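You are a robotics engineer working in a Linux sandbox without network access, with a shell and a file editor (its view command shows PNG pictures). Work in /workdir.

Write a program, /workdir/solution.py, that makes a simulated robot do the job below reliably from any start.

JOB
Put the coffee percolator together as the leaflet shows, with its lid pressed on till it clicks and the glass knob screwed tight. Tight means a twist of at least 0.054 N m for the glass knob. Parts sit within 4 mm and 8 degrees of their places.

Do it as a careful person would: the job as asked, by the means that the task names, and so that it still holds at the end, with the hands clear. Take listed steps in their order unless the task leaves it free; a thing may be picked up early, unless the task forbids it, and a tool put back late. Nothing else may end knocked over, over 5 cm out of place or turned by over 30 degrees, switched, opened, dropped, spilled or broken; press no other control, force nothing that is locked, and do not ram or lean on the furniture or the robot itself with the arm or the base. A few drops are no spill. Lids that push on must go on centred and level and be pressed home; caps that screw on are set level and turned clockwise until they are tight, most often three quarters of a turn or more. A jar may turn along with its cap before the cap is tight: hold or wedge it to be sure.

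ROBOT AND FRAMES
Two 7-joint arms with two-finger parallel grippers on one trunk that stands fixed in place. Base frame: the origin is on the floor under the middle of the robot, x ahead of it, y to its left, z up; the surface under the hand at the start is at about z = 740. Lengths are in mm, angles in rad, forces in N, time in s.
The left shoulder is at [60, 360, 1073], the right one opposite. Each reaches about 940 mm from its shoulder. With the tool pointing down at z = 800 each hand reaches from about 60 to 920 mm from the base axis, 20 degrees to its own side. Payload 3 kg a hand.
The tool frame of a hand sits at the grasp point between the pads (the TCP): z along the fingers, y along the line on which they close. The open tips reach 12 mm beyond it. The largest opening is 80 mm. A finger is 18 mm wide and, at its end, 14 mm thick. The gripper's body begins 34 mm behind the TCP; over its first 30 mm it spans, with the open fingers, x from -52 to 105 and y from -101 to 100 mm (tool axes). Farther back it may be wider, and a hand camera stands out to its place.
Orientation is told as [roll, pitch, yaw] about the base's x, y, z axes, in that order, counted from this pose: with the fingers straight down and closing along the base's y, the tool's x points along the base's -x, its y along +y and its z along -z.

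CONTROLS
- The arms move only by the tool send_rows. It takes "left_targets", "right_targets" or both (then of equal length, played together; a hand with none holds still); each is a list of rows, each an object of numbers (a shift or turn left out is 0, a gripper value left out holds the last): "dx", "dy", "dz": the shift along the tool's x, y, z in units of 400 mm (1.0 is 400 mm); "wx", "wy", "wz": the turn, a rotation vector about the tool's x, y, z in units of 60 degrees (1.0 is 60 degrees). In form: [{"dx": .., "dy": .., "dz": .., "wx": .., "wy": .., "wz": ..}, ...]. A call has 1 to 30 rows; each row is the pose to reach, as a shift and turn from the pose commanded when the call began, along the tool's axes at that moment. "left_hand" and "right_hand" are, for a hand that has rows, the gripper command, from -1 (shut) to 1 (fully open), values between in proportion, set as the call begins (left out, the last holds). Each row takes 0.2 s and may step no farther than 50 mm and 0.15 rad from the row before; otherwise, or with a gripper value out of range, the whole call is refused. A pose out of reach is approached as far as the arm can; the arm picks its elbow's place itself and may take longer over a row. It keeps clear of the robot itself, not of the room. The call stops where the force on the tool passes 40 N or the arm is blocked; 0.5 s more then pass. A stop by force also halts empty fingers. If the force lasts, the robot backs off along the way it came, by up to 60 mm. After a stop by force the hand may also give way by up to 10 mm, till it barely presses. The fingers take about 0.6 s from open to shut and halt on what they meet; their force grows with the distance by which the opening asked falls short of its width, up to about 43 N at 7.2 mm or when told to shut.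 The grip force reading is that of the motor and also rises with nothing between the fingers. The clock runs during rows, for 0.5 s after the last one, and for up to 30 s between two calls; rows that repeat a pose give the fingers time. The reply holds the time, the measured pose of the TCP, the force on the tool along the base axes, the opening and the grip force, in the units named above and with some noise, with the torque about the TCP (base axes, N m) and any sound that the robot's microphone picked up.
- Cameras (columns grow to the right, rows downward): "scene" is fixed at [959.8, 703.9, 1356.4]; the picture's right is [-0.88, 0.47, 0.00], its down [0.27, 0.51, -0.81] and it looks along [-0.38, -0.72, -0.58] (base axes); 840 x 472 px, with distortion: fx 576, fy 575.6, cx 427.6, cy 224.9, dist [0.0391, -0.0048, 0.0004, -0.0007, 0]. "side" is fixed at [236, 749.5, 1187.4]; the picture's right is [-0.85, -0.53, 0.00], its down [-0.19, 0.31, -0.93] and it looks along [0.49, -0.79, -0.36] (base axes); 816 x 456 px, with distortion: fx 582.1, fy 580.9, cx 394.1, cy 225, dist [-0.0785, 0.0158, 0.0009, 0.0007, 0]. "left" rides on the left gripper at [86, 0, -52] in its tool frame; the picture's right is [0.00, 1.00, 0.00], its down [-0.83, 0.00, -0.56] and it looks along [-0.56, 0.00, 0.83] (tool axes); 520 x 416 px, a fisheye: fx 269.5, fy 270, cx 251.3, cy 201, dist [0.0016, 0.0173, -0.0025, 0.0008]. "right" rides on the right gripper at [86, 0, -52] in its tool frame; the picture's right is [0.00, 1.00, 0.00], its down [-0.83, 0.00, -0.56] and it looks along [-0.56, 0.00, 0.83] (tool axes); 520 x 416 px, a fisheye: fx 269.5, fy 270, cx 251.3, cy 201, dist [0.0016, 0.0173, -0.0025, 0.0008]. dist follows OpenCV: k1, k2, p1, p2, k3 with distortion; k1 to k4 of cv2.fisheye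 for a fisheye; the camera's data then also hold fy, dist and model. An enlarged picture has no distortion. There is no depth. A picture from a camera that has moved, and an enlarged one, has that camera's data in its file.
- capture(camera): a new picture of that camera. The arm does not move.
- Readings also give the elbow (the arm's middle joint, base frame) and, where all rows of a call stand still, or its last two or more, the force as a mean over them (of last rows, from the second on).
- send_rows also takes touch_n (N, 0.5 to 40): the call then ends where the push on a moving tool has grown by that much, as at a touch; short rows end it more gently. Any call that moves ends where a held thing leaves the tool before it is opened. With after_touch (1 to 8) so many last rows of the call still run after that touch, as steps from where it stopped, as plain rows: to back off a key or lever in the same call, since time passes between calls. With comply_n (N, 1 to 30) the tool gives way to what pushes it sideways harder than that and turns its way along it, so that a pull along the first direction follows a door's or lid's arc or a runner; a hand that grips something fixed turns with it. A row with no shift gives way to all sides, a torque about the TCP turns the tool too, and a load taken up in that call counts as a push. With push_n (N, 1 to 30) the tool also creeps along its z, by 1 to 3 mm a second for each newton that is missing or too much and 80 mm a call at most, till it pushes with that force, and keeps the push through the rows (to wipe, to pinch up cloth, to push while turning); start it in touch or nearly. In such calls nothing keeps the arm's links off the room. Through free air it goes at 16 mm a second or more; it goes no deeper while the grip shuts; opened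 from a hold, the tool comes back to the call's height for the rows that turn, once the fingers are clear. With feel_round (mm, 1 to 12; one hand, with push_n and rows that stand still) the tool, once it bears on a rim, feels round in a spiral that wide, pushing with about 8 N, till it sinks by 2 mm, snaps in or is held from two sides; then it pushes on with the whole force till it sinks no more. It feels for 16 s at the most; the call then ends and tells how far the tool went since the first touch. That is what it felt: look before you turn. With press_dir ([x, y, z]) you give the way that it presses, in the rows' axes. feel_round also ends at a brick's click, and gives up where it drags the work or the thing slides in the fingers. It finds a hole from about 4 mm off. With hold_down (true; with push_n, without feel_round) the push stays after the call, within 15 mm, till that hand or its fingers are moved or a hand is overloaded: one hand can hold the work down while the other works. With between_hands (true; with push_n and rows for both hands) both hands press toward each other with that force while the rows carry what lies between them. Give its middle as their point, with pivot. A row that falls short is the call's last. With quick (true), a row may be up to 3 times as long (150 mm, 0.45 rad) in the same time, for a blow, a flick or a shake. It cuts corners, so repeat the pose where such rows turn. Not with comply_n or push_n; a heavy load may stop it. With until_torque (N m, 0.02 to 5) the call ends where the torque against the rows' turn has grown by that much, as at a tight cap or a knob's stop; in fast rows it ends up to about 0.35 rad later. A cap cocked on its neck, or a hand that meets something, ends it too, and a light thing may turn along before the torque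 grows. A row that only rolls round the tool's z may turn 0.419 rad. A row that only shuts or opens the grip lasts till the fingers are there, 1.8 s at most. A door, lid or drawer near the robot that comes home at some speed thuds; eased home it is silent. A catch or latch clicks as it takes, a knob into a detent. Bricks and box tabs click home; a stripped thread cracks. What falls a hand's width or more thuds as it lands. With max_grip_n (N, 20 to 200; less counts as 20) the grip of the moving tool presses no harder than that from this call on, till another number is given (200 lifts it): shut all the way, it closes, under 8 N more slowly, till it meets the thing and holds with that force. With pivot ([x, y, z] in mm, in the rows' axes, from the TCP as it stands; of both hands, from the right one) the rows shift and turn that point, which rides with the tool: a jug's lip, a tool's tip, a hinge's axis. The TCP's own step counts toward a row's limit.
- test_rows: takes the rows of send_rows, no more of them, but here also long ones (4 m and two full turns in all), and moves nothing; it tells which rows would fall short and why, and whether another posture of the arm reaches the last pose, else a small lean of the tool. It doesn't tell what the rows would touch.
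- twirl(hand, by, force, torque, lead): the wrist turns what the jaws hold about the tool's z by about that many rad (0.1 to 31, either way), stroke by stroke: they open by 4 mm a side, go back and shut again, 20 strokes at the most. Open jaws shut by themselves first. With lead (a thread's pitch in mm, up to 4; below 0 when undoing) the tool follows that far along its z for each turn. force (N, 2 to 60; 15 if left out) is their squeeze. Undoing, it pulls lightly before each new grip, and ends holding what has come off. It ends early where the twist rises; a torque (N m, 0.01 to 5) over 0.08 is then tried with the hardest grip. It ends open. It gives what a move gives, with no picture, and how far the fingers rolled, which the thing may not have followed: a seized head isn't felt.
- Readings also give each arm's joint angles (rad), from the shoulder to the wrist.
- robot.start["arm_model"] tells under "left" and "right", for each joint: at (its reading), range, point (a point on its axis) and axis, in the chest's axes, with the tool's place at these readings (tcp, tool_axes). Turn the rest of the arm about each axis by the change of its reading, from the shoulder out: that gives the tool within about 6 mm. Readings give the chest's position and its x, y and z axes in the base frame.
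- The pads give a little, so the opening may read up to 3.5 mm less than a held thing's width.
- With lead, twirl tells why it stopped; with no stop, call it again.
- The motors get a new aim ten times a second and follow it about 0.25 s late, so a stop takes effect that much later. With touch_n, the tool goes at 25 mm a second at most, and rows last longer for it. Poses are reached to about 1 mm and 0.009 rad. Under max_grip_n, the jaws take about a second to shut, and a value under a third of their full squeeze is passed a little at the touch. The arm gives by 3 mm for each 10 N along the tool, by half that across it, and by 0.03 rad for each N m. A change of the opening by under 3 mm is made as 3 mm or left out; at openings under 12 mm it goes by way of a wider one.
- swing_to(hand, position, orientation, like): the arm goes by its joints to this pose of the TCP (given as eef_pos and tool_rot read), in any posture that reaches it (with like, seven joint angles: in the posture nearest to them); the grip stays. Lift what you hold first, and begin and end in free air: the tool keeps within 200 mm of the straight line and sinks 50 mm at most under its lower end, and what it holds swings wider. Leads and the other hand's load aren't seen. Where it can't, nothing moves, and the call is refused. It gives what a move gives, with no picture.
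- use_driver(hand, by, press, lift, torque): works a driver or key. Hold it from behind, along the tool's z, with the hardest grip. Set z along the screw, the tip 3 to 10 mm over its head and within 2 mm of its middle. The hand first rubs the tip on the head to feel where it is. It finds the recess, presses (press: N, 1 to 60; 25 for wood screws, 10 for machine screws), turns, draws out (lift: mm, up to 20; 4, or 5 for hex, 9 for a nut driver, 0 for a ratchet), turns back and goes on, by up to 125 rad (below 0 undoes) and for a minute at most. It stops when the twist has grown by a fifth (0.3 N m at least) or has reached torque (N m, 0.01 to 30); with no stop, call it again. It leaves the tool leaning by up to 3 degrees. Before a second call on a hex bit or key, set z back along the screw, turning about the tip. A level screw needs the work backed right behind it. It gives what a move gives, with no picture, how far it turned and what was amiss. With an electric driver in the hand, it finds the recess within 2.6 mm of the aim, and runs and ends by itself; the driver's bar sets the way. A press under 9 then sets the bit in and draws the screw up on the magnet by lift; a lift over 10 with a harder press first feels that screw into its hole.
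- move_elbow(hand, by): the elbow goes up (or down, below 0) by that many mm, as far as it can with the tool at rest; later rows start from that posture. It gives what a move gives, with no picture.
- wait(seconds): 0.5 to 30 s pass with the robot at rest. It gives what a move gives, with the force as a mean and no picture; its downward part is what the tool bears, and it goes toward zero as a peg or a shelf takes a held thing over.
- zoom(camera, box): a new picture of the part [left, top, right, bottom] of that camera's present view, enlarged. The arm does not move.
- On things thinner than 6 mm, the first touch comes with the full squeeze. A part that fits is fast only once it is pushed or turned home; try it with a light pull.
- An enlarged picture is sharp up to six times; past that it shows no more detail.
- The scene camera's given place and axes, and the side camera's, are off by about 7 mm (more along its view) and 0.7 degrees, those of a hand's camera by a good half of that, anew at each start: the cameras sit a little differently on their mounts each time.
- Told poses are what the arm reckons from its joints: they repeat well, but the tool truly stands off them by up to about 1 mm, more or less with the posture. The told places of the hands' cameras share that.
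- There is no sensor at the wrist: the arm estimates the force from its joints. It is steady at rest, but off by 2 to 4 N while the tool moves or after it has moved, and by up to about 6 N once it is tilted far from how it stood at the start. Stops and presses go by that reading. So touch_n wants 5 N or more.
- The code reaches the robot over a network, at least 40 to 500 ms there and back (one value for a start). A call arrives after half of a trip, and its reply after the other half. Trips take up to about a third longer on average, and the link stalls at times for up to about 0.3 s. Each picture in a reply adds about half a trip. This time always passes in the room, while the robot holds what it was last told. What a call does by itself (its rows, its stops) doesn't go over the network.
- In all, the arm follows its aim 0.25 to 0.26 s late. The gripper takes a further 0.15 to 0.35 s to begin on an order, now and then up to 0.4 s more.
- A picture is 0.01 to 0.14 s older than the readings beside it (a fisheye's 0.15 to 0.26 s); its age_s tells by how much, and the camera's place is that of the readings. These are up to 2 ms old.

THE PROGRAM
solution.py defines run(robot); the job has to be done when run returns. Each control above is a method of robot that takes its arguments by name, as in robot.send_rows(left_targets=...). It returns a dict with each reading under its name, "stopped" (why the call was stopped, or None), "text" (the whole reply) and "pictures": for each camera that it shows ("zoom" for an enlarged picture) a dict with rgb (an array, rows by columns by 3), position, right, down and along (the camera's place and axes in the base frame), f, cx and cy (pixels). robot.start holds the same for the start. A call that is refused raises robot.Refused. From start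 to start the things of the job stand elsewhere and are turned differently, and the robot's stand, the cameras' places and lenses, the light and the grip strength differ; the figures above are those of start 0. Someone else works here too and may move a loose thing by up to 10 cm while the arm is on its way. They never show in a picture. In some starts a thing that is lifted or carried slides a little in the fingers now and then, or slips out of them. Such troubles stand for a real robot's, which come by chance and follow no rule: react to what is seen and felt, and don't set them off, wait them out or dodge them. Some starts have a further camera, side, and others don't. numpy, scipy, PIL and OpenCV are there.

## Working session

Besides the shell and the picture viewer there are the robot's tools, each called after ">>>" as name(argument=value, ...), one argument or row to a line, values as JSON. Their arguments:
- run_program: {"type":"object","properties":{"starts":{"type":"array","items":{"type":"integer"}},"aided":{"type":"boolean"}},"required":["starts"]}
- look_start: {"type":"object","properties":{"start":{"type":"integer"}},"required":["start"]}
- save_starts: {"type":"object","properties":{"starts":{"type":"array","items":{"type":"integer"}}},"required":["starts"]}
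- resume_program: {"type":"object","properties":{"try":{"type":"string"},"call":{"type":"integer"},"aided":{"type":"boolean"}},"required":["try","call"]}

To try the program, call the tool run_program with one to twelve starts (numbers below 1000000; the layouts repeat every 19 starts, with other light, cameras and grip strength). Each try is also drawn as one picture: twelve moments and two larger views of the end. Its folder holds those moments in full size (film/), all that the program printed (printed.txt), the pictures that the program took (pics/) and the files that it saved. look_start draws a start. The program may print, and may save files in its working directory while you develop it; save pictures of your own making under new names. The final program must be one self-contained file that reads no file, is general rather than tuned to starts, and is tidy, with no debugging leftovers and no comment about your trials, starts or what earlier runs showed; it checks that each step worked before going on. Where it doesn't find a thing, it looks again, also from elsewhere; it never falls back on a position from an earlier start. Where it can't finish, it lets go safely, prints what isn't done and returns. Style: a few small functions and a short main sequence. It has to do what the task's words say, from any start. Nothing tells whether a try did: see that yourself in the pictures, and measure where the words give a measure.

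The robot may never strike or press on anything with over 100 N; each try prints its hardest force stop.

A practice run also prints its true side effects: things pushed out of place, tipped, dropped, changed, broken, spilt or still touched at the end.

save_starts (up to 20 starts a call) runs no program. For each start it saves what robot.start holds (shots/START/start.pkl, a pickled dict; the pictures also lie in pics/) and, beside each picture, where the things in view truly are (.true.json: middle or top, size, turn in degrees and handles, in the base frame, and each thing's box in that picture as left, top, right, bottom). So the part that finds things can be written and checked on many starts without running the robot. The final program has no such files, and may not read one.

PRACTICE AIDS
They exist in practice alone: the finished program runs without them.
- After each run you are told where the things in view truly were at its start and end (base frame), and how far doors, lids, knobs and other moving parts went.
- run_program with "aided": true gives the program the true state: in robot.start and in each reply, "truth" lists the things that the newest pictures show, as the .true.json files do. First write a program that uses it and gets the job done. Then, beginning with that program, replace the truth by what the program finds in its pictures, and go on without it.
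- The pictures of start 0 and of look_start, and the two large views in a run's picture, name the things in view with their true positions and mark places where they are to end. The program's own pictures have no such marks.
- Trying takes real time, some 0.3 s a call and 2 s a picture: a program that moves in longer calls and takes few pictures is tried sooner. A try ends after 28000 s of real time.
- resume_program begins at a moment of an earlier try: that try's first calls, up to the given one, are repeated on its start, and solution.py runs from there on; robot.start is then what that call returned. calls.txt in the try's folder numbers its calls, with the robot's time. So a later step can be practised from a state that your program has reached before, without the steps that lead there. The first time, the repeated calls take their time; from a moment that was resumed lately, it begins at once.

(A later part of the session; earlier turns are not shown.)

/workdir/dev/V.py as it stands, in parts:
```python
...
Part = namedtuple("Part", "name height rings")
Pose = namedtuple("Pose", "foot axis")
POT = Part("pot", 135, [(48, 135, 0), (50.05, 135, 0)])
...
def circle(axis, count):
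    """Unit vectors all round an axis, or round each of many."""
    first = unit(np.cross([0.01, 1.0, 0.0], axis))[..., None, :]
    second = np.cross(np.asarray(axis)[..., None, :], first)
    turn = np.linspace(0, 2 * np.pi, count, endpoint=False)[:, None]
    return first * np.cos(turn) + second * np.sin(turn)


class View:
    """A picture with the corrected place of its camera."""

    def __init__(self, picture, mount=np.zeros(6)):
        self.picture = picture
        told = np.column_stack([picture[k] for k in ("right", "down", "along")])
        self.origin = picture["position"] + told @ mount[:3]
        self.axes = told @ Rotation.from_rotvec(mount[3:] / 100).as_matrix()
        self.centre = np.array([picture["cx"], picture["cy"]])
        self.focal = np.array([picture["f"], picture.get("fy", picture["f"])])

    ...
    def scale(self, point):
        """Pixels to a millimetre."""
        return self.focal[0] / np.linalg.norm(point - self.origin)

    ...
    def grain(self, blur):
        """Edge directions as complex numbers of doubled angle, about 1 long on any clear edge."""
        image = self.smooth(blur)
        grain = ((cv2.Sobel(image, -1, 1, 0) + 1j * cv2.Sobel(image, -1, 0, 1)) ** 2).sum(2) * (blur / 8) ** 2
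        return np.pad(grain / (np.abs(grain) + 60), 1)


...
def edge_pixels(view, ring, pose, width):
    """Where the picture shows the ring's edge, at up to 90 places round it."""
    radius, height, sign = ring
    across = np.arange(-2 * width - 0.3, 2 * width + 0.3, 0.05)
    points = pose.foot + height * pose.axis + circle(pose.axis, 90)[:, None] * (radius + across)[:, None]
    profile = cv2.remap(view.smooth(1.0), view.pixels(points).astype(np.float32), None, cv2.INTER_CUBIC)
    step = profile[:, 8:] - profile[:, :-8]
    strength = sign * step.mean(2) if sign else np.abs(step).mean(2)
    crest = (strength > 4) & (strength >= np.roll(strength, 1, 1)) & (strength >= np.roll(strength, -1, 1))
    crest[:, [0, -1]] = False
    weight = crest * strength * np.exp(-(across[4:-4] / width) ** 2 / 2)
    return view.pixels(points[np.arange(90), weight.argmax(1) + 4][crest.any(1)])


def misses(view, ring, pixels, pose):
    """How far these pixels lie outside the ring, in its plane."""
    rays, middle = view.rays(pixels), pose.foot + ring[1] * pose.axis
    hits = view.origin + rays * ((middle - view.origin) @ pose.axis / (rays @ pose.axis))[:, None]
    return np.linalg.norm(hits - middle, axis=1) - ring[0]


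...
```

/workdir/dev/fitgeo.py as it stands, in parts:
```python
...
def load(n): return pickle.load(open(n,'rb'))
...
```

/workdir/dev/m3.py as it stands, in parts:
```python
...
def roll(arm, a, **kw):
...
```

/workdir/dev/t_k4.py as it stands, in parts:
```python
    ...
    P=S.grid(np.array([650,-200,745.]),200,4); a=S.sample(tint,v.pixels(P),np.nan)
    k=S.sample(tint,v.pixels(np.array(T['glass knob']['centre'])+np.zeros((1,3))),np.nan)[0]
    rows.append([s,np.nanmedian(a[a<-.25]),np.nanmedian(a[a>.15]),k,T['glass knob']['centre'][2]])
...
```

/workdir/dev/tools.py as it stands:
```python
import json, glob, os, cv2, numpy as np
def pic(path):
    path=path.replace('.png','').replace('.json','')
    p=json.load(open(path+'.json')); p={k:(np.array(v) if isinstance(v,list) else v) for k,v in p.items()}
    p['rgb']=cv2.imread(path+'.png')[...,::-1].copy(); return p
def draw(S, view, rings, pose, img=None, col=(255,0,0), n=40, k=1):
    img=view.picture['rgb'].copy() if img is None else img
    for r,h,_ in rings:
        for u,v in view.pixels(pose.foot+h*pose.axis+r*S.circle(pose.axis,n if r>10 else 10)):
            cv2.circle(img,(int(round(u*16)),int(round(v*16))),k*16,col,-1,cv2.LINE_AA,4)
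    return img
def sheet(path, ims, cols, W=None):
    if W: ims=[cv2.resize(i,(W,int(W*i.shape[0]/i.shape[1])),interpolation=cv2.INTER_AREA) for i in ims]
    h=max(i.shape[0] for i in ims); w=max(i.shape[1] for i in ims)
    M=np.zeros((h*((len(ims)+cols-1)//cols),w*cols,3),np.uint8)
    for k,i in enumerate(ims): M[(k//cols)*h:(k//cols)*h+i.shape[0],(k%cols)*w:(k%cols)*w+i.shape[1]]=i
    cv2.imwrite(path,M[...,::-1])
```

```bash
cd /workdir; python3 - <<'E'
import json,glob,pickle,numpy as np
for s in range(19):
    st=pickle.load(open(f'shots/{s}/start.pkl','rb'))
    T={}
    for f in glob.glob(f'shots/{s}/pics/*.true.json'):
        t=json.load(open(f)); t=t['things'] if isinstance(t,dict) else t
        for x in t: T[x['name']]=x
    print(s,'L',st['left_eef_pos'],st['left_tool_rot'],'R',st['right_eef_pos'],st['right_tool_rot'], list(st['pictures']))
    print('   ',' | '.join(f"{n.split()[-1] if 'tray' not in n else n} {[int(v) for v in x['centre'][:2]]} y{x.get('yaw')}" for n,x in sorted(T.items())))
E
```

```text
0 L [519.8, 315.8, 1120.2] [0.0, 0.0, 0.0] R [678.0, -152.8, 1035.7] [0.0, 0.0, -0.002] ['scene', 'right', 'left', 'side']
    basket [760, 324] y-91.0 | knob [630, -259] y-95.0 | lid tray [695, -202] y-95.0 | leaflet [968, 3] y-95.0 | lid [756, -207] y-95.0 | pot [632, 116] y159.0 | stem [636, 326] y-91.0 | pump tray [698, 325] y-91.0 | plate [630, -162] y-95.0
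1 L [606.9, 236.6, 1050.1] [0.0, 0.0, 0.0] R [616.9, -286.8, 1127.8] [0.0, 0.0, 0.0] ['scene', 'right', 'left', 'side']
    basket [708, 210] y-88.0 | knob [622, -393] y128.0 | lid tray [648, -318] y-88.0 | lid [710, -316] y-88.0 | pot [700, -47] y160.0 | stem [584, 206] y-88.0 | pump tray [646, 208] y-88.0 | plate [579, -286] y-88.0
2 L [578.8, 235.2, 1125.6] [-0.002, 0.0, 0.002] R [567.4, -245.6, 1044.1] [0.0, 0.0, 0.0] ['scene', 'right', 'left', 'side']
    basket [761, 349] y-81.0 | knob [500, -307] y85.0 | lid tray [695, -275] y-90.0 | lid [757, -275] y-90.0 | pot [762, 28] y-178.0 | stem [639, 329] y-81.0 | pump tray [700, 339] y-81.0 | plate [627, -240] y-90.0
3 L [570.2, 326.8, 1067.8] [0.0, 0.0, 0.0] R [554.4, -72.1, 1133.1] [0.0, 0.0, 0.0] ['scene', 'right', 'left', 'side']
    basket [757, 419] y-76.0 | knob [629, -294] y31.0 | lid tray [692, -147] y-85.0 | lid [753, -141] y-85.0 | pot [630, 134] y-140.0 | stem [636, 388] y-76.0 | pump tray [696, 403] y-76.0 | plate [621, -119] y-85.0
4 L [501.2, 314.7, 1123.5] [0.0, 0.0, 0.0] R [526.9, -109.1, 1117.9] [0.0, 0.0, 0.0] ['scene', 'right', 'left', 'side']
    basket [707, 382] y-98.0 | knob [536, -206] y-108.0 | lid tray [649, -149] y-91.0 | lid [711, -151] y-91.0 | pot [683, 116] y107.0 | stem [584, 399] y-98.0 | pump tray [645, 390] y-98.0 | plate [582, -113] y-91.0
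5 L [516.7, 249.5, 1114.9] [0.0, 0.0, 0.002] R [581.9, -218.2, 1076.2] [0.0, 0.0, 0.0] ['scene', 'right', 'left', 'side']
    basket [704, 328] y-95.0 | knob [417, -203] y142.0 | lid tray [658, -208] y-89.0 | lid [719, -207] y-89.0 | pot [653, 19] y-3.0 | stem [580, 338] y-95.0 | pump tray [642, 333] y-95.0 | plate [589, -174] y-89.0
6 L [497.8, 313.4, 1047.9] [0.0, 0.002, 0.0] R [407.2, -51.7, 1092.3] [0.0, 0.0, 0.0] ['scene', 'right', 'left', 'side']
    basket [707, 399] y-96.0 | knob [535, -174] y-99.0 | lid tray [645, -125] y-90.0 | lid [707, -125] y-90.0 | pot [688, 164] y76.0 | stem [584, 412] y-96.0 | pump tray [645, 405] y-96.0 | plate [577, -90] y-90.0
7 L [489.9, 218.2, 1064.2] [0.0, 0.0, 0.0] R [556.9, -236.3, 1061.4] [0.0, -0.002, -0.002] ['scene', 'right', 'left', 'side']
    basket [807, 325] y-90.0 | knob [578, -218] y80.0 | lid tray [745, -225] y-90.0 | lid [807, -225] y-90.0 | pot [756, 92] y133.0 | stem [683, 325] y-90.0 | pump tray [745, 325] y-90.0 | plate [677, -190] y-90.0
8 L [484.4, 200.9, 1074.7] [0.0, 0.0, 0.0] R [509.1, -222.6, 1104.6] [0.004, 0.003, -0.002] ['scene', 'right', 'left', 'side']
    basket [708, 323] y-72.0 | knob [603, -398] y-120.0 | lid tray [648, -325] y-94.0 | lid [710, -329] y-94.0 | pot [677, 4] y-6.0 | stem [590, 285] y-72.0 | pump tray [649, 304] y-72.0 | plate [583, -285] y-94.0
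9 L [628.4, 299.0, 1042.1] [0.0, 0.0, 0.002] R [567.3, -232.5, 1083.8] [0.0, 0.0, 0.002] ['scene', 'right', 'left', 'side']
    basket [758, 287] y-94.0 | knob [537, -285] y28.0 | lid tray [695, -275] y-90.0 | lid [757, -275] y-90.0 | pot [656, 42] y-14.0 | stem [635, 296] y-94.0 | pump tray [697, 291] y-94.0 | plate [627, -240] y-90.0
10 L [539.8, 233.1, 1135.5] [0.0, -0.002, 0.0] R [524.2, -145.1, 1105.2] [0.0, 0.002, 0.0] ['scene', 'right', 'left', 'side']
    basket [710, 349] y-87.0 | knob [569, -298] y-62.0 | lid tray [649, -222] y-92.0 | lid [711, -224] y-92.0 | pot [677, 60] y62.0 | stem [586, 342] y-87.0 | pump tray [648, 346] y-87.0 | plate [582, -185] y-92.0
11 L [521.8, 278.5, 1101.4] [0.0, 0.0, 0.0] R [641.6, -263.5, 1107.8] [0.0, 0.0, 0.0] ['scene', 'right', 'left', 'side']
    basket [805, 304] y-81.0 | knob [596, -331] y82.0 | lid tray [745, -275] y-90.0 | lid [807, -275] y-90.0 | pot [755, 26] y-137.0 | stem [683, 284] y-81.0 | pump tray [744, 294] y-81.0 | plate [677, -240] y-90.0
12 L [479.9, 338.5, 1050.4] [0.0, 0.0, 0.0] R [540.8, -73.4, 1126.4] [-0.003, 0.002, 0.004] ['scene', 'right', 'left', 'side']
    basket [707, 437] y-91.0 | knob [616, -184] y136.0 | lid tray [653, -138] y-92.0 | lid [715, -140] y-92.0 | pot [671, 142] y-147.0 | stem [583, 440] y-91.0 | pump tray [645, 439] y-91.0 | plate [586, -102] y-92.0
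13 L [590.3, 250.2, 1106.6] [0.002, 0.0, 0.002] R [592.6, -168.3, 1050.0] [0.0, 0.0, 0.0] ['scene', 'right', 'left', 'side']
    basket [703, 302] y-106.0 | knob [537, -287] y-14.0 | lid tray [652, -218] y-86.0 | lid [714, -214] y-86.0 | pot [602, 58] y3.0 | stem [584, 336] y-106.0 | pump tray [644, 319] y-106.0 | plate [582, -187] y-86.0
14 L [547.4, 280.5, 1037.2] [0.0, 0.0, 0.002] R [586.6, -269.3, 1117.4] [0.0, -0.002, 0.0] ['scene', 'right', 'left', 'side']
    basket [755, 268] y-88.0 | knob [606, -362] y144.0 | lid tray [695, -275] y-90.0 | lid [757, -275] y-90.0 | pot [743, 35] y-108.0 | stem [631, 265] y-88.0 | pump tray [693, 267] y-88.0 | plate [627, -240] y-90.0
15 L [493.6, 430.8, 1068.0] [0.0, 0.0, 0.0] R [684.1, -115.8, 1101.6] [0.0, 0.0, 0.0] ['scene', 'right', 'left', 'side']
    basket [711, 425] y-87.0 | knob [520, -238] y-112.0 | lid tray [647, -129] y-94.0 | lid [708, -134] y-94.0 | pot [645, 158] y119.0 | stem [587, 420] y-87.0 | pump tray [649, 422] y-87.0 | plate [582, -89] y-94.0
16 L [505.2, 246.8, 1033.1] [0.0, 0.0, 0.002] R [585.9, -263.1, 1043.0] [0.0, -0.002, 0.002] ['scene', 'right', 'left', 'side']
    basket [706, 322] y-86.0 | knob [464, -286] y86.0 | lid tray [654, -202] y-86.0 | lid [716, -198] y-86.0 | pot [725, 38] y67.0 | stem [582, 312] y-86.0 | pump tray [644, 317] y-86.0 | plate [584, -172] y-86.0
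17 L [550.7, 414.8, 1031.8] [0.0, 0.0, 0.002] R [405.7, -62.1, 1080.2] [0.002, 0.0, 0.0] ['scene', 'right', 'left', 'side']
    basket [710, 439] y-90.0 | knob [530, -253] y-116.0 | lid tray [645, -163] y-86.0 | lid [706, -159] y-86.0 | pot [583, 144] y-39.0 | stem [586, 438] y-90.0 | pump tray [648, 438] y-90.0 | plate [574, -133] y-86.0
18 L [588.7, 206.4, 1061.8] [0.0, 0.0, 0.0] R [572.0, -281.3, 1130.9] [0.001, 0.0, 0.002] ['scene', 'right', 'left', 'side']
    basket [713, 327] y-91.0 | knob [411, -319] y167.0 | lid tray [657, -309] y-85.0 | lid [719, -304] y-85.0 | pot [627, -21] y157.0 | stem [589, 329] y-91.0 | pump tray [651, 328] y-91.0 | plate [586, -280] y-85.0
```

```bash
cd /workdir; tail -30 runs/013_start0/printed.txt | cut -c1-400; echo; grep -v '^#' runs/012_start0/calls.log | cut -c1-200 | tail -40; cat runs/012_start0/solution.py | sed -n '/^def run/,$p'; cat dev/t_k3.py
```

```text
{} yaw 42.0 Tz -0.16 z 919.6 w 42.8 [148.0, -101.0, 34.0] rel 135.0 None 
{'push_n': 20, 'until_torque': 0.02} yaw 31.2 Tz -0.15 z 919.5 w 28.4 [149.0, -100.0, 23.0] rel 123.0 None stopped in row 9 (right hand): the torque grew by the amount
{'push_n': 20, 'until_torque': 0.03} yaw 17.9 Tz -0.15 z 919.1 w 28.4 [148.0, -101.0, 9.0] rel 110.0 None stopped in row 12 (right hand): the torque grew by the amoun
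{'push_n': 20, 'until_torque': 0.04} yaw 15.5 Tz -0.01 z 919.0 w 28.3 [148.0, -100.0, 7.0] rel 107.0 None stopped in row 4 (right hand): the torque grew by the amount
{'push_n': 20, 'until_torque': 0.05} yaw 12.6 Tz -0.14 z 918.8 w 28.3 [149.0, -100.0, 4.0] rel 104.0 None stopped in row 4 (right hand): the torque grew by the amount
{'push_n': 20, 'until_torque': 0.05} yaw 4.0 Tz -0.08 z 918.7 w 28.3 [147.0, -102.0, -5.0] rel 97.0 None stopped in row 8 (right hand): the torque grew by the amount
{} yaw 4.0 Tz -0.05 z 918.9 w 42.3 [147.0, -102.0, -5.0] rel 97.0 None 
{'push_n': 25, 'until_torque': 0.04} yaw -8.3 Tz -0.01 z 918.7 w 28.1 [147.0, -102.0, -18.0] rel 84.0 None stopped in row 14 (right hand): the torque grew by the amoun
{} yaw -8.3 Tz 0.08 z 917.5 w 42.1 [147.0, -102.0, -18.0] rel 84.0 None 
{'push_n': 25, 'until_torque': 0.06} yaw -38.4 Tz -0.21 z 916.8 w 28.3 [146.0, -103.0, -49.0] rel 54.0 None 
{} yaw -38.4 Tz -0.2 z 916.2 w 42.3 [146.0, -103.0, -49.0] rel 54.0 None 
{'push_n': 25, 'until_torque': 0.08} yaw -40.1 Tz -0.06 z 916.2 w 28.3 [146.0, -103.0, -51.0] rel 52.0 None stopped in row 3 (right hand): the torque grew by the amount
{} yaw -40.1 Tz -0.08 z 915.0 w 42.3 [146.0, -103.0, -51.0] rel 52.0 None 
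{'push_n': 25, 'until_torque': 0.1} yaw -43.7 Tz -0.13 z 915.2 w 28.3 [146.0, -102.0, -55.0] rel 47.0 None stopped in row 6 (right hand): the torque grew by the amount
{} yaw -43.7 Tz -0.19 z 915.1 w 42.3 [146.0, -102.0, -55.0] rel 47.0 None 
{'push_n': 25, 'until_torque': 0.15} yaw -55.1 Tz 0.05 z 914.9 w 28.3 [146.0, -102.0, -67.0] rel 35.0 None stopped in row 13 (right hand): the torque grew by the amoun
{} yaw -55.1 Tz 0.06 z 914.9 w 42.3 [146.0, -102.0, -67.0] rel 35.0 None 
{'push_n': 25, 'until_torque': 0.2} yaw -85.0 Tz 0.05 z 914.6 w 28.1 [146.0, -102.0, -98.0] rel 4.0 None 
{} yaw -84.9 Tz -0.05 z 914.6 w 42.1 [146.0, -102.0, -98.0] rel 4.0 None 
{'push_n': 25, 'until_torque': 0.3} yaw -99.4 Tz 0.03 z 914.1 w 28.1 [144.0, -105.0, -113.0] rel -8.0 None stopped in row 17 (right hand): the torque grew by the amoun
{} yaw -99.4 Tz -0.02 z 914.1 w 42.1 [144.0, -105.0, -113.0] rel -8.0 None 

TRUTH pot [634, 115] z[740, 875] t0 y158; lid [641, 113] z[867, 899] t0 y-91; knob [641, 113] z[891, 925] t0 y-79;
0 yaw -46.0 Tz 0.14 F [-2.8 -3.1 14.9] w 28.4 [158.0, -91.0, -83.0] None None
1 yaw -49.8 Tz 0.16 F [-3.2 -2.9 15.4] w 28.4 [158.0, -91.0, -87.0] None None
2 yaw -54.1 Tz 0.2 F [-2.7 -2.7 14.1] w 28.4 [158.0, -91.0, -91.0] None None
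3 yaw -58.1 Tz 0.06 F [-3.6 -3.3 15.6] w 28.4 [158.0, -91.0, -95.0] None None
4 yaw -61.8 Tz 0.02 F [-1.4 -2.  14.7] w 28.4 [155.0, -94.0, -99.0] None None
5 yaw -65.6 Tz -0.09 F [-0.6  0.9 16. ] w 28.4 [152.0, -97.0, -102.0] None None
6 yaw -69.7 Tz 0.12 F [ 1.8  0.  15.1] w 28.4 [148.0, -101.0, -107.0] None None
7 yaw -73.8 Tz 0.07 F [ 2.2  0.4 15.9] w 28.4 [145.0, -105.0, -111.0] None None
8 yaw -77.8 Tz -0.06 F [ 0.7  2.  14.7] w 28.4 [142.0, -109.0, -114.0] None None
9 yaw -81.7 Tz 0.11 F [-1.9 -2.1 16.4] w 28.4 [138.0, -113.0, -118.0] None None
10 yaw -85.9 Tz 0.17 F [ 0.7 -0.2 14.2] w 28.4 [135.0, -117.0, -122.0] None None
11 yaw -90.0 Tz 0.08 F [ 0.5 -0.4 16.7] w 28.4 [131.0, -121.0, -126.0] None None
12 yaw -93.7 Tz 0.02 F [-1.2 -1.4 14.3] w 28.3 [128.0, -124.0, -130.0] None None
13 yaw -97.9 Tz 0.13 F [-1.1 -0.3 15.4] w 28.3 [124.0, -129.0, -134.0] None None
14 yaw -101.7 Tz 0.1 F [ 2.3  2.9 13.5] w 28.1 [121.0, -132.0, -137.0] None None
15 yaw -105.8 Tz 0.19 F [ 1.3 -1.2 13.8] w 28.1 [118.0, -136.0, -141.0] None None
def run(robot):
    robot = Logged(robot, 0)
    robot.start.update({k: v for k, v in robot.wait(seconds=0.5).items() if k != 'pictures'})
    L, R = arms(robot); arm = R
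    r = robot.capture(camera='scene'); print(truth(r)['knob'], r['truth'].keys() if isinstance(r['truth'], dict) else '')
    arm.move(opening=0, rest=5)
    arm.move(rest=6, push_n=15)
    tell(robot, 'pot', 'lid', 'knob')
    for k in range(16):
        r = roll(arm, np.radians(4), push_n=15, rest=2)
        T = truth(robot.capture(camera='scene'))
        note(k, 'yaw', round(np.degrees(r['right_tool_rot'][2]), 1), 'Tz', r['right_wrist_torque'][2], 'F', arm.force, 'w', arm.width, [T[n]['yaw'] for n in ('pot', 'lid', 'knob')], r.get('heard'), r['stopped'])
import sys; sys.path.insert(0,'dev'); sys.path.insert(0,'src')
import a_see as S, numpy as np, pickle, cv2, json, glob, time
from tools import *
np.set_printoptions(precision=2, suppress=True, linewidth=160)
data=[]
for s in (19,20,22):
    for name,t,p in pickle.load(open(f'runs/014_start{s}/fallen.pkl','rb')): data.append((s,np.array(t['centre']),p))
for f in sorted(glob.glob('runs/004_start*/knob?.pkl'))[:99]:
    p=pickle.load(open(f,'rb'))
    if isinstance(p,(tuple,list)): p=[x for x in p if isinstance(x,dict)][0]
    s=int(f.split('start')[1][0]); data.append((s,np.array({2:[500,-307,757.],4:[536,-206,761.]}[s]),p))
data.append((0,np.array([630,-259,761.]),pic('runs/011_start0/pics/160_zoom')))
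ims=[]
for s,c,p in data:
    v=S.View(p); t=time.time()
    places=S.grid(np.r_[c[:2]+[3,-4],742],12,1.0); ps=S.postures(S.KNOB)
    L=S.likelihood(v,S.KNOB,places,ps,0.9)
    res=[]
    for sl in (slice(0,1),slice(1,None)):
        i,j=np.unravel_index(L[sl].argmax(),L[sl].shape); q=ps[sl][i]
        pose,sc=S.polish(v,S.KNOB,S.Pose(places[j]+q.foot,q.axis),(3,3,8),0.15)
        res.append((sc,L[sl].max(),pose))
    best=max(res,key=lambda r:r[0])[2]
    print(s,c,'up %.2f %.2f lie %.2f %.2f'%(res[0][1],res[0][0],res[1][1],res[1][0]),best.foot+17*best.axis,best.axis,'dist',np.linalg.norm(v.origin-c).round(),'elev',S.unit(v.origin-c)[2].round(2),'glass',S.glassiness(v,np.array([best.foot+17*best.axis]*2)).round(2)[0],round(time.time()-t,1))
    ims.append(draw(S,v,S.KNOB.rings,best))
sheet('dev/a.png',ims,6,280)
```

```bash
cd /workdir; grep -ho "stopped in row.*" runs/0*/calls.log | sed 's/row [0-9]*/row N/' | cut -c1-330 | sort | uniq -c | sort -rn | head -20; python3 - <<'E'
import pickle,numpy as np
st=pickle.load(open('shots/0/start.pkl','rb'))
m=st['arm_model']['right']
for k,v in m.items(): print(k,np.round(v,2).tolist())
print(st.keys())
E
sed -n '/^def run/,$p' runs/011_start0/solution.py; grep -n "twirl" runs/011_start0/calls.log | cut -c1-600
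```

```text
     10 stopped in row N (right hand): the torque grew by the amount asked; the commanded pose is now the measured one 
      6 stopped in row N (right hand): the torque grew by the amount
      5 stopped in row N (left hand): the force on the tool changed by as much as was asked; the commanded pose now lies on the row's line, as far along as the tool got 
      4 stopped in row N (right hand): the torque grew by the amoun
      3 stopped in row N (right hand): the force on the tool changed by as much as was asked; the commanded pose now lies on the row's line, as far along as the tool got 
      1 stopped in row N (right hand): the held thing left the tool; the commanded pose is now the measured one 
      1 stopped in row N (right hand): the held thing left the tool; the commanded pose 
      1 stopped in row N (left hand): the held thing left the tool; the commanded pose is now the measured one 
at [0.25, 0.34, 0.08, 1.7, -0.03, 1.1, 0.34]
range [[-2.86, 2.86], [-1.73, 1.73], [-2.86, 2.86], [0.1, 3.04], [-2.86, 2.86], [-0.58, 3.12], [-3.65, 2.08]]
point [[60.0, -360.0, 0.0], [60.0, -360.0, 0.0], [163.3, -333.6, 297.5], [236.5, -307.8, 269.8], [595.0, -182.4, 169.6], [595.0, -182.4, 169.6], [678.0, -152.8, 62.6]]
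axis [[0.0, 0.0, 1.0], [-0.25, 0.97, 0.0], [0.33, 0.08, 0.94], [-0.32, 0.95, 0.03], [0.84, 0.3, -0.45], [-0.34, 0.94, 0.0], [0.0, 0.0, -1.0]]
def run(robot):
    robot = Logged(robot, 0)
    robot.start.update({k: v for k, v in robot.wait(seconds=0.5).items() if k != 'pictures'})
    L, R = arms(robot); arm = R
    view = arm.zoom(np.array([640, 114, 885.]), 72)
    lid, share = fit(view, LID.rings, Pose(np.array([640, 114, 867.]), UP), (8, 8, 2), 0.02)
    note('lid', lid.foot, lid.axis, share)
    foot = np.array([630.6, -259.4, 744]); grip = 25
    arm.move(np.r_[foot[:2], 960], DOWN, opening=50)
    arm.face(foot + 17 * UP, 200); arm.zoom(foot + 17 * UP, 30)
    arm.move(foot + (grip + 40) * UP, rest=2); arm.zoom(foot + 17 * UP, 30)
    arm.move(foot + grip * UP, step=8, touch_n=8)
    arm.zoom(foot + 17 * UP, 30)
    arm.move(opening=0, rest=5)
    arm.zoom(foot + 17 * UP, 30)
    arm.move(np.r_[arm.aim[0][:2], 940], step=25)
    if arm.width < 10: return
    arm.move(np.r_[lid.foot[:2], 940], step=25, rest=2)
    arm.zoom(arm.pos - 10 * UP, 30)
    arm.steer(np.zeros(3), lid.foot)
    tell(robot, 'pot', 'lid', 'knob')
    arm.move(arm.aim[0] - 30 * UP, step=4, touch_n=6)
    tell(robot, 'pot', 'lid', 'knob')
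    for k in range(8):
        arm.read(robot.twirl(hand=arm.side, by=2, force=20, torque=0.07, lead=2))
        tell(robot, 'pot', 'lid', 'knob')
21:#18 twirl {'hand': 'right', 'by': 2, 'force': 20, 'torque': 0.07, 'lead': 2} | t209.8 [640.3, 112.1, 920.0] [0.0, -0.009, -0.941] F[1.6, -0.7, -0.6] T[0.07, 0.18, 0.0] w44.2 g0.0  ['fingers rolled: 2.007', 'strokes: 2']['fingers rolled', 'strokes']
24:#20 twirl {'hand': 'right', 'by': 2, 'force': 20, 'torque': 0.07, 'lead': 2} | t232.5 [639.3, 110.6, 918.6] [-0.002, -0.012, -0.834] F[0.8, 0.3, -0.4] T[-0.12, 0.15, -0.05] w42.7 g0.1  ['fingers rolled: 2.007', 'strokes: 2']['fingers rolled', 'strokes']
27:#22 twirl {'hand': 'right', 'by': 2, 'force': 20, 'torque': 0.07, 'lead': 2} | t256.5 [639.5, 109.8, 917.9] [-0.002, -0.014, -0.733] F[1.9, -0.7, -2.2] T[0.15, 0.39, 0.03] w44.7 g0.1  ['fingers rolled: 2.007', 'strokes: 2']['fingers rolled', 'strokes']
30:#24 twirl {'hand': 'right', 'by': 2, 'force': 20, 'torque': 0.07, 'lead': 2} | t297.1 [639.2, 110.4, 917.2] [-0.01, -0.009, 0.096] F[0.3, 1.8, -0.6] T[-0.28, 0.29, 0.01] w44.1 g0.1 the twist at the wrist rose to the torque asked for ['fingers rolled: 1.239', 'strokes: 4']['fingers rolled', 'strokes']
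33:#26 twirl {'hand': 'right', 'by': 2, 'force': 20, 'torque': 0.07, 'lead': 2} | t310.1 [639.2, 110.2, 917.2] [-0.009, -0.009, 0.08] F[1.4, 1.0, -0.6] T[-0.05, 0.23, -0.07] w42.1 g0.0 the twist at the wrist rose to the torque asked for ['fingers rolled: 0.017', 'strokes: 2']['fingers rolled', 'strokes']
36:#28 twirl {'hand': 'right', 'by': 2, 'force': 20, 'torque': 0.07, 'lead': 2} | t323.5 [639.4, 110.0, 917.1] [-0.009, -0.01, 0.07] F[0.4, 0.1, -1.0] T[0.08, 0.07, -0.14] w42.1 g0.1 the twist at the wrist rose to the torque asked for ['fingers rolled: 0.0', 'strokes: 2']['fingers rolled', 'strokes']
39:#30 twirl {'hand': 'right', 'by': 2, 'force': 20, 'torque': 0.07, 'lead': 2} | t336.6 [639.4, 109.7, 917.0] [-0.007, -0.012, 0.058] F[1.7, 0.4, -0.7] T[-0.19, 0.14, -0.05] w42.1 g0.1 the twist at the wrist rose to the torque asked for ['fingers rolled: 0.035', 'strokes: 2']['fingers rolled', 'strokes']
42:#32 twirl {'hand': 'right', 'by': 2, 'force': 20, 'torque': 0.07, 'lead': 2} | t372.5 [638.3, 109.0, 916.7] [-0.005, -0.018, -0.829] F[0.6, 1.5, 0.0] T[-0.32, 0.17, -0.08] w42.8 g0.1 the twist at the wrist rose to the torque asked for ['fingers rolled: 1.78', 'strokes: 4']['fingers rolled', 'strokes']Traceback (most recent call last):
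  File "<stdin>", line 4, in <module>
    return _wrapfunc(a, 'round', decimals=decimals, out=out)
    return _wrapit(obj, method, *args, **kwds)
    result = getattr(arr, method)(*args, **kwds)
numpy._core._exceptions._UFuncOutputCastingError: Cannot cast ufunc 'multiply' output from dtype('float64') to dtype('bool') with casting rule 'same_kind'
```

```bash
cd /workdir; cat > src/a_see.py <<'E'
"""Puts the coffee percolator together: stem, basket, plate, lid and glass knob, guided by the hand cameras."""
from collections import namedtuple

import cv2
import numpy as np
from scipy.optimize import least_squares
from scipy.spatial.transform import Rotation

UP = np.array([0.0, 0.0, 1.0])
LEVEL = np.array([1.0, 1.0, 0.0])
TABLE = 740.0
CAMERA_AT = np.array([86.0, 0.0, -52.0])
CAMERA_AXES = np.array([[0, 1, 0], [-0.826, 0, -0.5635], [-0.5635, 0, 0.826]]).T

# All parts are round. A ring is (radius, height, +1 or -1 if it is brighter outside or inside, else 0) and a flank
# is (radius, from height, to height). The fingers hold a part at the height grip, where it is width thick.
# Put in, its foot comes to rest at seat above the table.
# A part that can topple then lies as in fallen: (height of its foot, slope of its axis, place to grip it).
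Part = namedtuple("Part", "name height rings flanks grip width seat fallen", defaults=[(), 0, 0, 0, None])
Pose = namedtuple("Pose", "foot axis", defaults=[UP])
POT = Part("pot", 135, [(48, 135, 0), (50.05, 135, 0)])
STEM = Part("pump stem", 133, [(42, 1.5, 0), (7.8, 61, 0), (3, 133, -1), (1.8, 133, 1)], [(4, 68, 110)],
            grip=121, width=8, seat=4, fallen=(40.5, -0.28, 80))
BASKET = Part("basket", 46, [(42.9, 46, 0), (41.05, 46, 0), (7.5, 46, 0), (4.55, 46, 1)], grip=43, width=13.4, seat=66)
PLATE = Part("spreader plate", 15, [(43.93, 3, 0), (4.55, 15, 1)], grip=16.5, width=14.1, seat=112)
LID = Part("lid", 32, [(51.9, 10, 0), (17.03, 32, 0), (12.38, 32, 1)], grip=34, width=30.9, seat=128)
KNOB = Part("glass knob", 34, [(9.7, 0, 0), (13.8, 8, 0), (14.3, 24, 0), (11.5, 30.5, 0)], [(9.7, 0, 7), (14, 8, 24)],
            grip=25, width=28.5, seat=155, fallen=(14.2, 0, 17))
STEM_TIP = Part("tip of the stem", 133, STEM.rings[2:])
CLOSED_POT = Part("pot", 159, [(radius, height + 127, sign) for radius, height, sign in LID.rings])


class Retry(Exception):
    """A step went wrong in a way that another try may mend."""


class Stuck(Exception):
    """The job can't be finished."""


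def require(condition, trouble):
    if not condition:
        raise Retry(trouble)


# ---------------------------------------------------------------- geometry

def unit(v):
    return v / (np.linalg.norm(v, axis=-1, keepdims=True) + 1e-12)


def apart(a, b):
    """The distance between two points as seen from above."""
    return np.linalg.norm((a - b) * LEVEL, axis=-1)


def heading(angle):
    return np.stack([np.cos(angle), np.sin(angle), 0 * angle], -1)


def bearing(v):
    return np.arctan2(v[1], v[0])


def wrap(angle, near=0.0):
    return near + (angle - near + np.pi) % (2 * np.pi) - np.pi


def tool_axes(angles):
    """The tool's axes as columns, from roll, pitch and yaw."""
    return Rotation.from_euler("xyz", angles).as_matrix() * [-1, 1, -1]


def circle(axis, count):
    """Unit vectors all round an axis, or round each of many."""
    first = unit(np.cross([0.0123, 1.0, 0.0], axis))[..., None, :]
    second = np.cross(np.asarray(axis)[..., None, :], first)
    turn = np.linspace(0, 2 * np.pi, count, endpoint=False)[:, None]
    return first * np.cos(turn) + second * np.sin(turn)


def grid(middle, span, step):
    """Level points within span of the middle, in x and in y."""
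    ticks = np.arange(-(span // step), span // step + 1) * step
    return middle + np.stack(np.meshgrid(ticks, ticks, [0]), -1).reshape(-1, 3)


def postures(part):
    """How a part can rest with its middle over the origin: standing, then fallen every way."""
    ways = heading(np.arange(0, 2 * np.pi, 0.14)) if part.fallen else []
    return [Pose(0 * UP)] + [Pose(part.fallen[0] * UP - part.height / 2 * way, unit(way + part.fallen[1] * UP))
                             for way in ways]


# ---------------------------------------------------------------- seeing

class View:
    """A picture with the corrected place of its camera."""

    def __init__(self, picture, mount):
        self.picture = picture
        told = np.column_stack([picture[k] for k in ("right", "down", "along")])
        self.origin = picture["position"] + told @ mount[:3]
        self.axes = told @ Rotation.from_rotvec(mount[3:] / 100).as_matrix()
        self.centre = np.array([picture["cx"], picture["cy"]])
        self.focal = np.array([picture["f"], picture.get("fy", picture["f"])])

    def pixels(self, points):
        q = (points - self.origin) @ self.axes
        if self.picture.get("model") != "fisheye":
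            return q[..., :2] / np.maximum(q[..., 2:], 1) * self.focal + self.centre
        off = np.hypot(q[..., :1], q[..., 1:2]) + 1e-9
        angle = np.arctan2(off, q[..., 2:])
        angle = angle * np.polyval([*self.picture["dist"][3::-1], 1], angle ** 2)
        return q[..., :2] / off * angle * self.focal + self.centre

    def rays(self, pixels):
        return np.c_[(pixels - self.centre) / self.focal, np.ones(len(pixels))] @ self.axes.T

    def scale(self, point):
        """Pixels to a millimetre."""
        return self.focal[0] / np.linalg.norm(point - self.origin)

    def smooth(self, blur):
        return cv2.GaussianBlur(self.picture["rgb"].astype(np.float32), (0, 0), blur)

    def tint(self, blur):
        """Above 0 where it is bluish, below 0 where reddish. Glass shows in it, shadows hardly do."""
        image = self.smooth(blur) + 8
        return np.log(image[..., 2] / image[..., 0])

    def grain(self, blur, part):
        """Edge directions as complex numbers of doubled angle, about 1 long on any clear edge."""
        image = 180 * self.tint(blur) if part is KNOB else self.smooth(blur)
        slope = np.atleast_3d(cv2.Sobel(image, -1, 1, 0) + 1j * cv2.Sobel(image, -1, 0, 1))
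        grain = (slope ** 2).sum(2) * (blur / 8) ** 2
        return grain / (np.abs(grain) + 60)


def sample(image, pixels, outside=0):
    u, v = np.moveaxis(np.clip(pixels + 1.5, 0, np.array(image.shape[::-1]) + 1).astype(int), -1, 0)
    return np.pad(image, 1, constant_values=outside)[v, u]


def agreement(view, grain, part, feet, axes):
    """For many poses at once: how well the picture's edges follow the part's outline (1 at best)."""
    feet, spine = feet[:, None], axes[..., None, :]
    aside = unit(np.cross(spine, feet - view.origin))
    curves = [feet + height * spine + radius * circle(axes, 12 + int(radius / 2)) for radius, height, _ in part.rings]
    curves += [feet + np.linspace(low, high, 6)[:, None] * spine + side * radius * aside
               for radius, low, high in part.flanks for side in (-1, 1)]
    scores, weights = [], []
    for pixels in map(view.pixels, curves):
        along = np.gradient(pixels @ [1, -1j], axis=1) + 1e-9
        scores.append(-(sample(grain, pixels) * (along / np.abs(along)) ** 2).real.mean(1))
        weights.append(np.abs(along).sum(1) ** 0.5)
    return np.average(scores, 0, weights)


def judge(views, part, near, blur):
    """A function that gives the mean agreement of poses in these views, blurred by that many mm."""
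    grains = [view.grain(max(1.1, blur * view.scale(near)), part) for view in views]
    return lambda feet, axes: np.mean([agreement(*both, part, feet, axes) for both in zip(views, grains)], 0)


def glassiness(view, middles):
    """For many places at once: how much greyer a knob-sized spot is than the wood or tray all round it."""
    colour = np.abs(view.tint(2.5 * view.scale(middles.mean(0))))
    around = circle(unit(middles - view.origin), 12)
    inner, outer = (sample(colour, view.pixels(middles[:, None] + r * around), np.nan) for r in (8, 23))
    return np.nan_to_num(np.percentile(outer, 20, 1) - np.percentile(inner, 80, 1), nan=-1)


def likeness(view, part, places, fallen):
    """How much each of many places on the table looks like the part, from afar."""
    if part is KNOB:
        return glassiness(view, places + 15 * UP)
    score = judge([view], part, places.mean(0), 1.6)
    poses = postures(part)[1::2] if fallen else postures(part)[:1]
    return np.max([score(places + pose.foot, pose.axis) for pose in poses], 0)


def polish(views, part, pose, shift, lean):
    """Search about a pose, coarse to fine, within shift (mm, by axis) and lean (rad). Gives agreement and pose."""
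    random = np.random.default_rng(0)
    spread = np.r_[shift, lean, lean]
    best = np.zeros((1, 5))

    def poses(x):
        axes = unit(pose.axis + x[:, 3:] @ circle(pose.axis, 4)[:2])
        return pose.foot + x[:, :3] + part.grip * (pose.axis - axes), axes

    for share, blur in ((1, 1.6), (0.25, 0.9), (0.08, 0.5), (0.03, 0.5 if part is KNOB else 0.3)):
        tries = best[random.integers(len(best), size=4000)] + random.uniform(-1, 1, (4000, 5)) * spread * share
        tries = np.clip(np.r_[best, tries], -spread, spread)
        scores = judge(views, part, pose.foot + part.height * pose.axis, blur)(*poses(tries))
        best = tries[np.argsort(-scores)[:12]]
    return scores.max(), Pose(*(x[0] for x in poses(best)))


def edge_pixels(view, ring, pose, width):
    """Where the picture shows the ring's edge, at up to 90 places round it."""
    radius, height, sign = ring
    across = np.arange(-2 * width - 0.3, 2 * width + 0.3, 0.05)
    points = pose.foot + height * pose.axis + circle(pose.axis, 90)[:, None] * (radius + across)[:, None]
    profile = cv2.remap(view.smooth(1.0), view.pixels(points).astype(np.float32), None, cv2.INTER_CUBIC)
    step = profile[:, 8:] - profile[:, :-8]
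    strength = sign * step.mean(2) if sign else np.abs(step).mean(2)
    crest = (strength > 4) & (strength >= np.roll(strength, 1, 1)) & (strength >= np.roll(strength, -1, 1))
    crest[:, [0, -1]] = False
    weight = crest * strength * np.exp(-(across[4:-4] / width) ** 2 / 2)
    return view.pixels(points[np.arange(90), weight.argmax(1) + 4][crest.any(1)])


def misses(view, ring, pixels, pose):
    """How far these pixels lie outside the ring, in its plane."""
    rays, middle = view.rays(pixels), pose.foot + ring[1] * pose.axis
    hits = view.origin + rays * ((middle - view.origin) @ pose.axis / (rays @ pose.axis))[:, None]
    return np.linalg.norm(hits - middle, axis=1) - ring[0]


def sharpen(views, part, near, shift, lean):
    """Lay the rings of a standing steel part exactly on the edges in the pictures."""
    free = np.r_[shift, lean * 50, lean * 50] + 1e-3

    def pose(x):
        return Pose(near.foot + x[:3], unit(near.axis + x[3:] / 50 @ circle(near.axis, 4)[:2]))

    x = np.zeros(5)
    for width in (0.8, 0.5, 0.5):
        edges = [(view, ring, edge_pixels(view, ring, pose(x), width)) for view in views for ring in part.rings]
        x = least_squares(lambda x: np.concatenate([misses(*edge, pose(x)) for edge in edges] + [x / free]), x,
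                          loss="cauchy", f_scale=0.25).x
    return pose(x)


def fit(views, part, guesses, shift, lean):
    """The part's pose near one of the guesses, or None if the pictures don't show it there."""
    score, pose = max((polish(views, part, guess, shift, lean) for guess in guesses), key=lambda found: found[0])
    if score < (0.2 if part is KNOB else 0.25):
        return None
    return pose if part is KNOB or pose.axis[2] < 0.8 else sharpen(views, part, pose, shift, lean)


def recognise(views, part, place):
    """The pose of a part that stands or lies within some 20 mm of a place, or None."""
    score, places, poses = judge(views, part, place, 1.2), grid(place, 21, 1.5), postures(part)
    scores = np.array([score(places + pose.foot, pose.axis) for pose in poses])
    kinds = [0, 1 + scores[1:].max(1).argmax()] if part.fallen else [0]
    guesses = [Pose(places[scores[k].argmax()] + poses[k].foot, poses[k].axis) for k in kinds]
    return fit(views, part, guesses, (4, 4, 8), 0.15 if part.grip else 0.005)


def handle_bearing(view, foot):
    """Which way the pot's black handle points: its top bar is the darkest line out from the pot."""
    ways = np.arange(0, 2 * np.pi, 0.01)
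    points = foot + 115 * UP + heading(ways)[:, None] * np.arange(70, 90, 2)[:, None]
    light = sample(view.smooth(2).max(2), view.pixels(points), 255).mean(1)
    darkness = np.maximum(0, 0.7 * light.min() + 0.3 * np.median(light) - light) > 0
    return bearing((darkness & (np.abs(wrap(ways - ways[light.argmin()])) < 0.3)) @ heading(ways))
E
cat > src/b_arm.py <<'E'


# ---------------------------------------------------------------- moving

class Arm:
    """One arm with its hand camera. A held part is load, and held is its pose in the tool's frame."""

    def __init__(self, robot, side):
        self.robot, self.side, self.mount = robot, side, np.zeros(6)
        self.shoulder = np.add(robot.start["chest position"], robot.start["arm_model"][side]["point"][0])
        self.outward = np.sign(self.shoulder[1])
        self.load, self.held, self.heard = None, None, ""
        self.read(robot.start, np.zeros(6))

    def read(self, reply, goal):
        """Take in a reply. Tells whether the tool is at the goal (x, y, z, roll, pitch, yaw)."""
        self.pos = np.array(reply[self.side + "_eef_pos"])
        self.angles = wrap(np.array(reply[self.side + "_tool_rot"]), goal[3:])
        self.axes = tool_axes(self.angles)
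        self.width = reply[self.side + "_grip_width"]
        self.heard += str(reply.get("heard") or "")
        placed = np.linalg.norm(self.pos - goal[:3]) < 3 and not reply.get("stopped")
        turned = Rotation.from_matrix(self.axes.T @ tool_axes(goal[3:])).magnitude() < 0.025
        self.aim = np.r_[goal[:3] if placed else self.pos, goal[3:] if turned else self.angles]
        return placed and turned

    def send(self, path, opening=None, **options):
        """One call along a path of poses. Tells whether it was stopped."""
        frame = tool_axes(self.aim[3:])
        rows = [np.r_[(pose[:3] - self.aim[:3]) @ frame / 400,
                      Rotation.from_matrix(frame.T @ tool_axes(pose[3:])).as_rotvec() / np.radians(60)] for pose in path]
        options[self.side + "_targets"] = [dict(zip(("dx", "dy", "dz", "wx", "wy", "wz"), row.tolist())) for row in rows]
        if opening is not None:
            options[self.side + "_hand"] = opening / 40 - 1
        reply = self.robot.send_rows(**options)
        self.arrived = self.read(reply, path[-1])
        if self.load and self.width < 3:
            name, self.load = self.load.name, None
            raise Retry(f"the {name} slipped out of the fingers")
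        return bool(reply["stopped"])

    def move(self, pos=None, angles=None, step=35, **options):
        """Go straight to a pose in rows of step mm. Tells whether it was stopped on the way."""
        goal = np.r_[self.aim[:3] if pos is None else pos, self.aim[3:] if angles is None else angles]
        way = goal - self.aim
        count = int(np.ceil(max(np.linalg.norm(way[:3]) / step, np.abs(way[3:]).sum() / 0.13, 1)))
        path = [*np.linspace(self.aim, goal, count + 1)[1:], goal]
        while len(path) > 22:
            if self.send(path[:20], **options) or not self.arrived:
                return True
            path = path[20:]
        return self.send(path, **options)

    def go(self, pos=None, angles=None, **options):
        """A move that has to arrive."""
        for _ in range(3):
            require(not self.move(pos, angles, **options), f"the {self.side} hand met something on its way")
            if self.arrived:
                return
        raise Retry(f"the {self.side} hand didn't get to its place")

    def stand(self, rows=6, **options):
        return self.send([self.aim] * rows, **options)

    def lower(self, height, force=8):
        """Go down gently to a height. Tells whether it touched something before."""
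        return self.move(np.r_[self.aim[:2], height], step=7, touch_n=force)

    def safe_height(self):
        """From here up, the hand and its load pass over everything on the table."""
        below = -min(0, self.held.foot @ tool_axes(self.aim[3:])[2]) if self.load else 0
        return TABLE + 180 + max(35, below) + 80 * abs(np.sin(self.aim[4]))

    def rise(self):
        height = self.safe_height()
        if self.pos[2] < height - 35:
            self.go(self.aim[:3] + 25 * UP, step=8)
        if self.pos[2] < height - 8:
            self.go(self.reachable(np.r_[self.aim[:2], height], self.aim[3:]), step=25)

    def travel(self, pos, angles=(0, 0, 0), **options):
        """Up, across and gently down to a pose."""
        self.rise()
        height = max(pos[2], self.safe_height() + 80 * abs(np.sin(angles[1])))
        self.go(self.reachable(np.r_[pos[:2], height], angles), angles, **options)
        if pos[2] < height - 1:
            self.go(pos, step=10, touch_n=10)

    def park(self):
        home = np.array([420, 430 * self.outward, 1070])
        if np.linalg.norm(self.pos - home) > 10:
            self.travel(home)

    def steer(self, offset, target):
        """Bring a point that rides with the tool over the target, by the measured pose."""
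        for _ in range(4):
            miss = (target - self.pos - self.axes @ offset) * LEVEL
            if np.linalg.norm(miss) < 0.5:
                break
            self.move(self.aim[:3] + miss)

    def overreach(self, pos, angles=(0, 0, 0)):
        """By how much the wrist would be too far from the shoulder."""
        axes = tool_axes(angles)
        wrist = (pos - 207 * axes[:, 2] - self.shoulder) @ axes
        return np.hypot(np.hypot(*wrist[:2]) - 88, wrist[2]) - 708

    def reachable(self, pos, angles=(0, 0, 0), spare=0):
        """The place, drawn toward the shoulder till the arm gets there."""
        while self.overreach(pos, angles) > -spare and apart(pos, self.shoulder) > 300:
            pos = pos + 2 * unit((self.shoulder - pos) * LEVEL)
        return pos

    def carried(self):
        return Pose(self.pos + self.axes @ self.held.foot, self.axes @ self.held.axis)

    def hold(self, part, pose):
        self.load, self.held = part, Pose((pose.foot - self.pos) @ self.axes, pose.axis @ self.axes)

    def release(self):
        self.load = None
        self.stand(opening=min(80, self.width + 16))

    def zoom(self, point, size):
        """An enlarged view of what lies within size mm of a point."""
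        lens = self.robot.start["pictures"][self.side]
        q = (point - self.pos - self.axes @ CAMERA_AT) @ self.axes @ CAMERA_AXES
        middle = unit(q[:2]) * np.arccos(unit(q)[2]) * lens["f"] + [lens["cx"], lens["cy"]]
        half = np.clip(lens["f"] * np.arctan(size / np.linalg.norm(q)), 44, 200)
        middle = np.clip(middle, half, np.array(lens["rgb"].shape[1::-1]) - 1 - half)
        box = np.r_[middle - half, middle + half].astype(int).tolist()
        self.stand(1)
        return View(self.robot.zoom(camera=self.side, box=box)["pictures"]["zoom"], self.mount)

    def look(self, point, size, distance=230, yaw=0.0, aside=(0, -0.25)):
        """Bring the camera about that far from a point, with the point aside of the picture's middle, and zoom."""
        axes = tool_axes((0, 0, yaw))
        sight = axes @ CAMERA_AXES @ unit(np.r_[(-0.5 * self.outward, -0.1) if self.load else aside, 1.0])
        height = self.safe_height() - CAMERA_AT[2] - point[2]
        pos = point - max(distance, height / -sight[2]) * sight - axes @ CAMERA_AT
        self.travel(self.reachable(pos, spare=10), (0, 0, yaw))
        return self.zoom(point, size)

    def overview(self, spot):
        self.travel(np.array([spot[0], spot[1] * self.outward, 1080]))
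        self.stand(1)
        return View(self.robot.capture(camera=self.side)["pictures"][self.side], self.mount)
E
```

```text
(no output)
```

>>> run_program(
  starts=[0],
  aided=true,
)

```text
start 0: the program ran to its end; ended at 429 s after 286 calls; force stops 0; side effects: none; picture: runs/016_start0/film.png
truly, at the start (base frame, mm): percolator pot middle [632.0, 116.0, 807.0], turned 159.0 degrees; pump stem middle [636.0, 326.0, 810.0], turned -91.0 degrees; coffee basket middle [760.0, 324.0, 767.0], turned -91.0 degrees; spreader plate middle [630.0, -162.0, 751.0], turned -95.0 degrees; percolator lid middle [756.0, -207.0, 760.0], turned -95.0 degrees; glass knob middle [630.0, -259.0, 761.0], turned -95.0 degrees; lid tray middle [695.0, -202.0, 745.0], turned -95.0 degrees; percolator leaflet middle [968.0, 3.0, 873.0], turned -95.0 degrees; pump tray middle [698.0, 325.0, 745.0], turned -91.0 degrees
truly, at the end (base frame, mm): percolator pot middle [632.0, 116.0, 807.0], turned 160.0 degrees; pump stem middle [639.0, 114.0, 810.0], turned -42.0 degrees; coffee basket middle [535.0, 203.0, 769.0], turned -140.0 degrees; spreader plate middle [630.0, -162.0, 751.0], turned -95.0 degrees; percolator lid middle [756.0, -207.0, 760.0], turned -95.0 degrees; glass knob middle [630.0, -259.0, 761.0], turned -95.0 degrees; pump tray middle [698.0, 325.0, 745.0], turned -91.0 degrees
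Done: calibrate the left camera
Done: calibrate the right camera
Trying again: the pump stem doesn't sit in its place
Trying again: the pump stem doesn't sit in its place
Done: put in the pump stem
Done: put in the basket
Trying again: the fingers met something beside the spreader plate
Trying again: the left hand met something on its way
Trying again: the spreader plate slipped out of the fingers
Trying again: the spreader plate is no longer where it was
Trying again: the spreader plate is no longer where it was
Trying again: the spreader plate is no longer where it was
Trying again: the spreader plate is no longer where it was
Trying again: the spreader plate is no longer where it was
Giving up, too many tries. Not done: put in the spreader plate; put in the lid; put in the glass knob; screw the knob tight
real time 736
```

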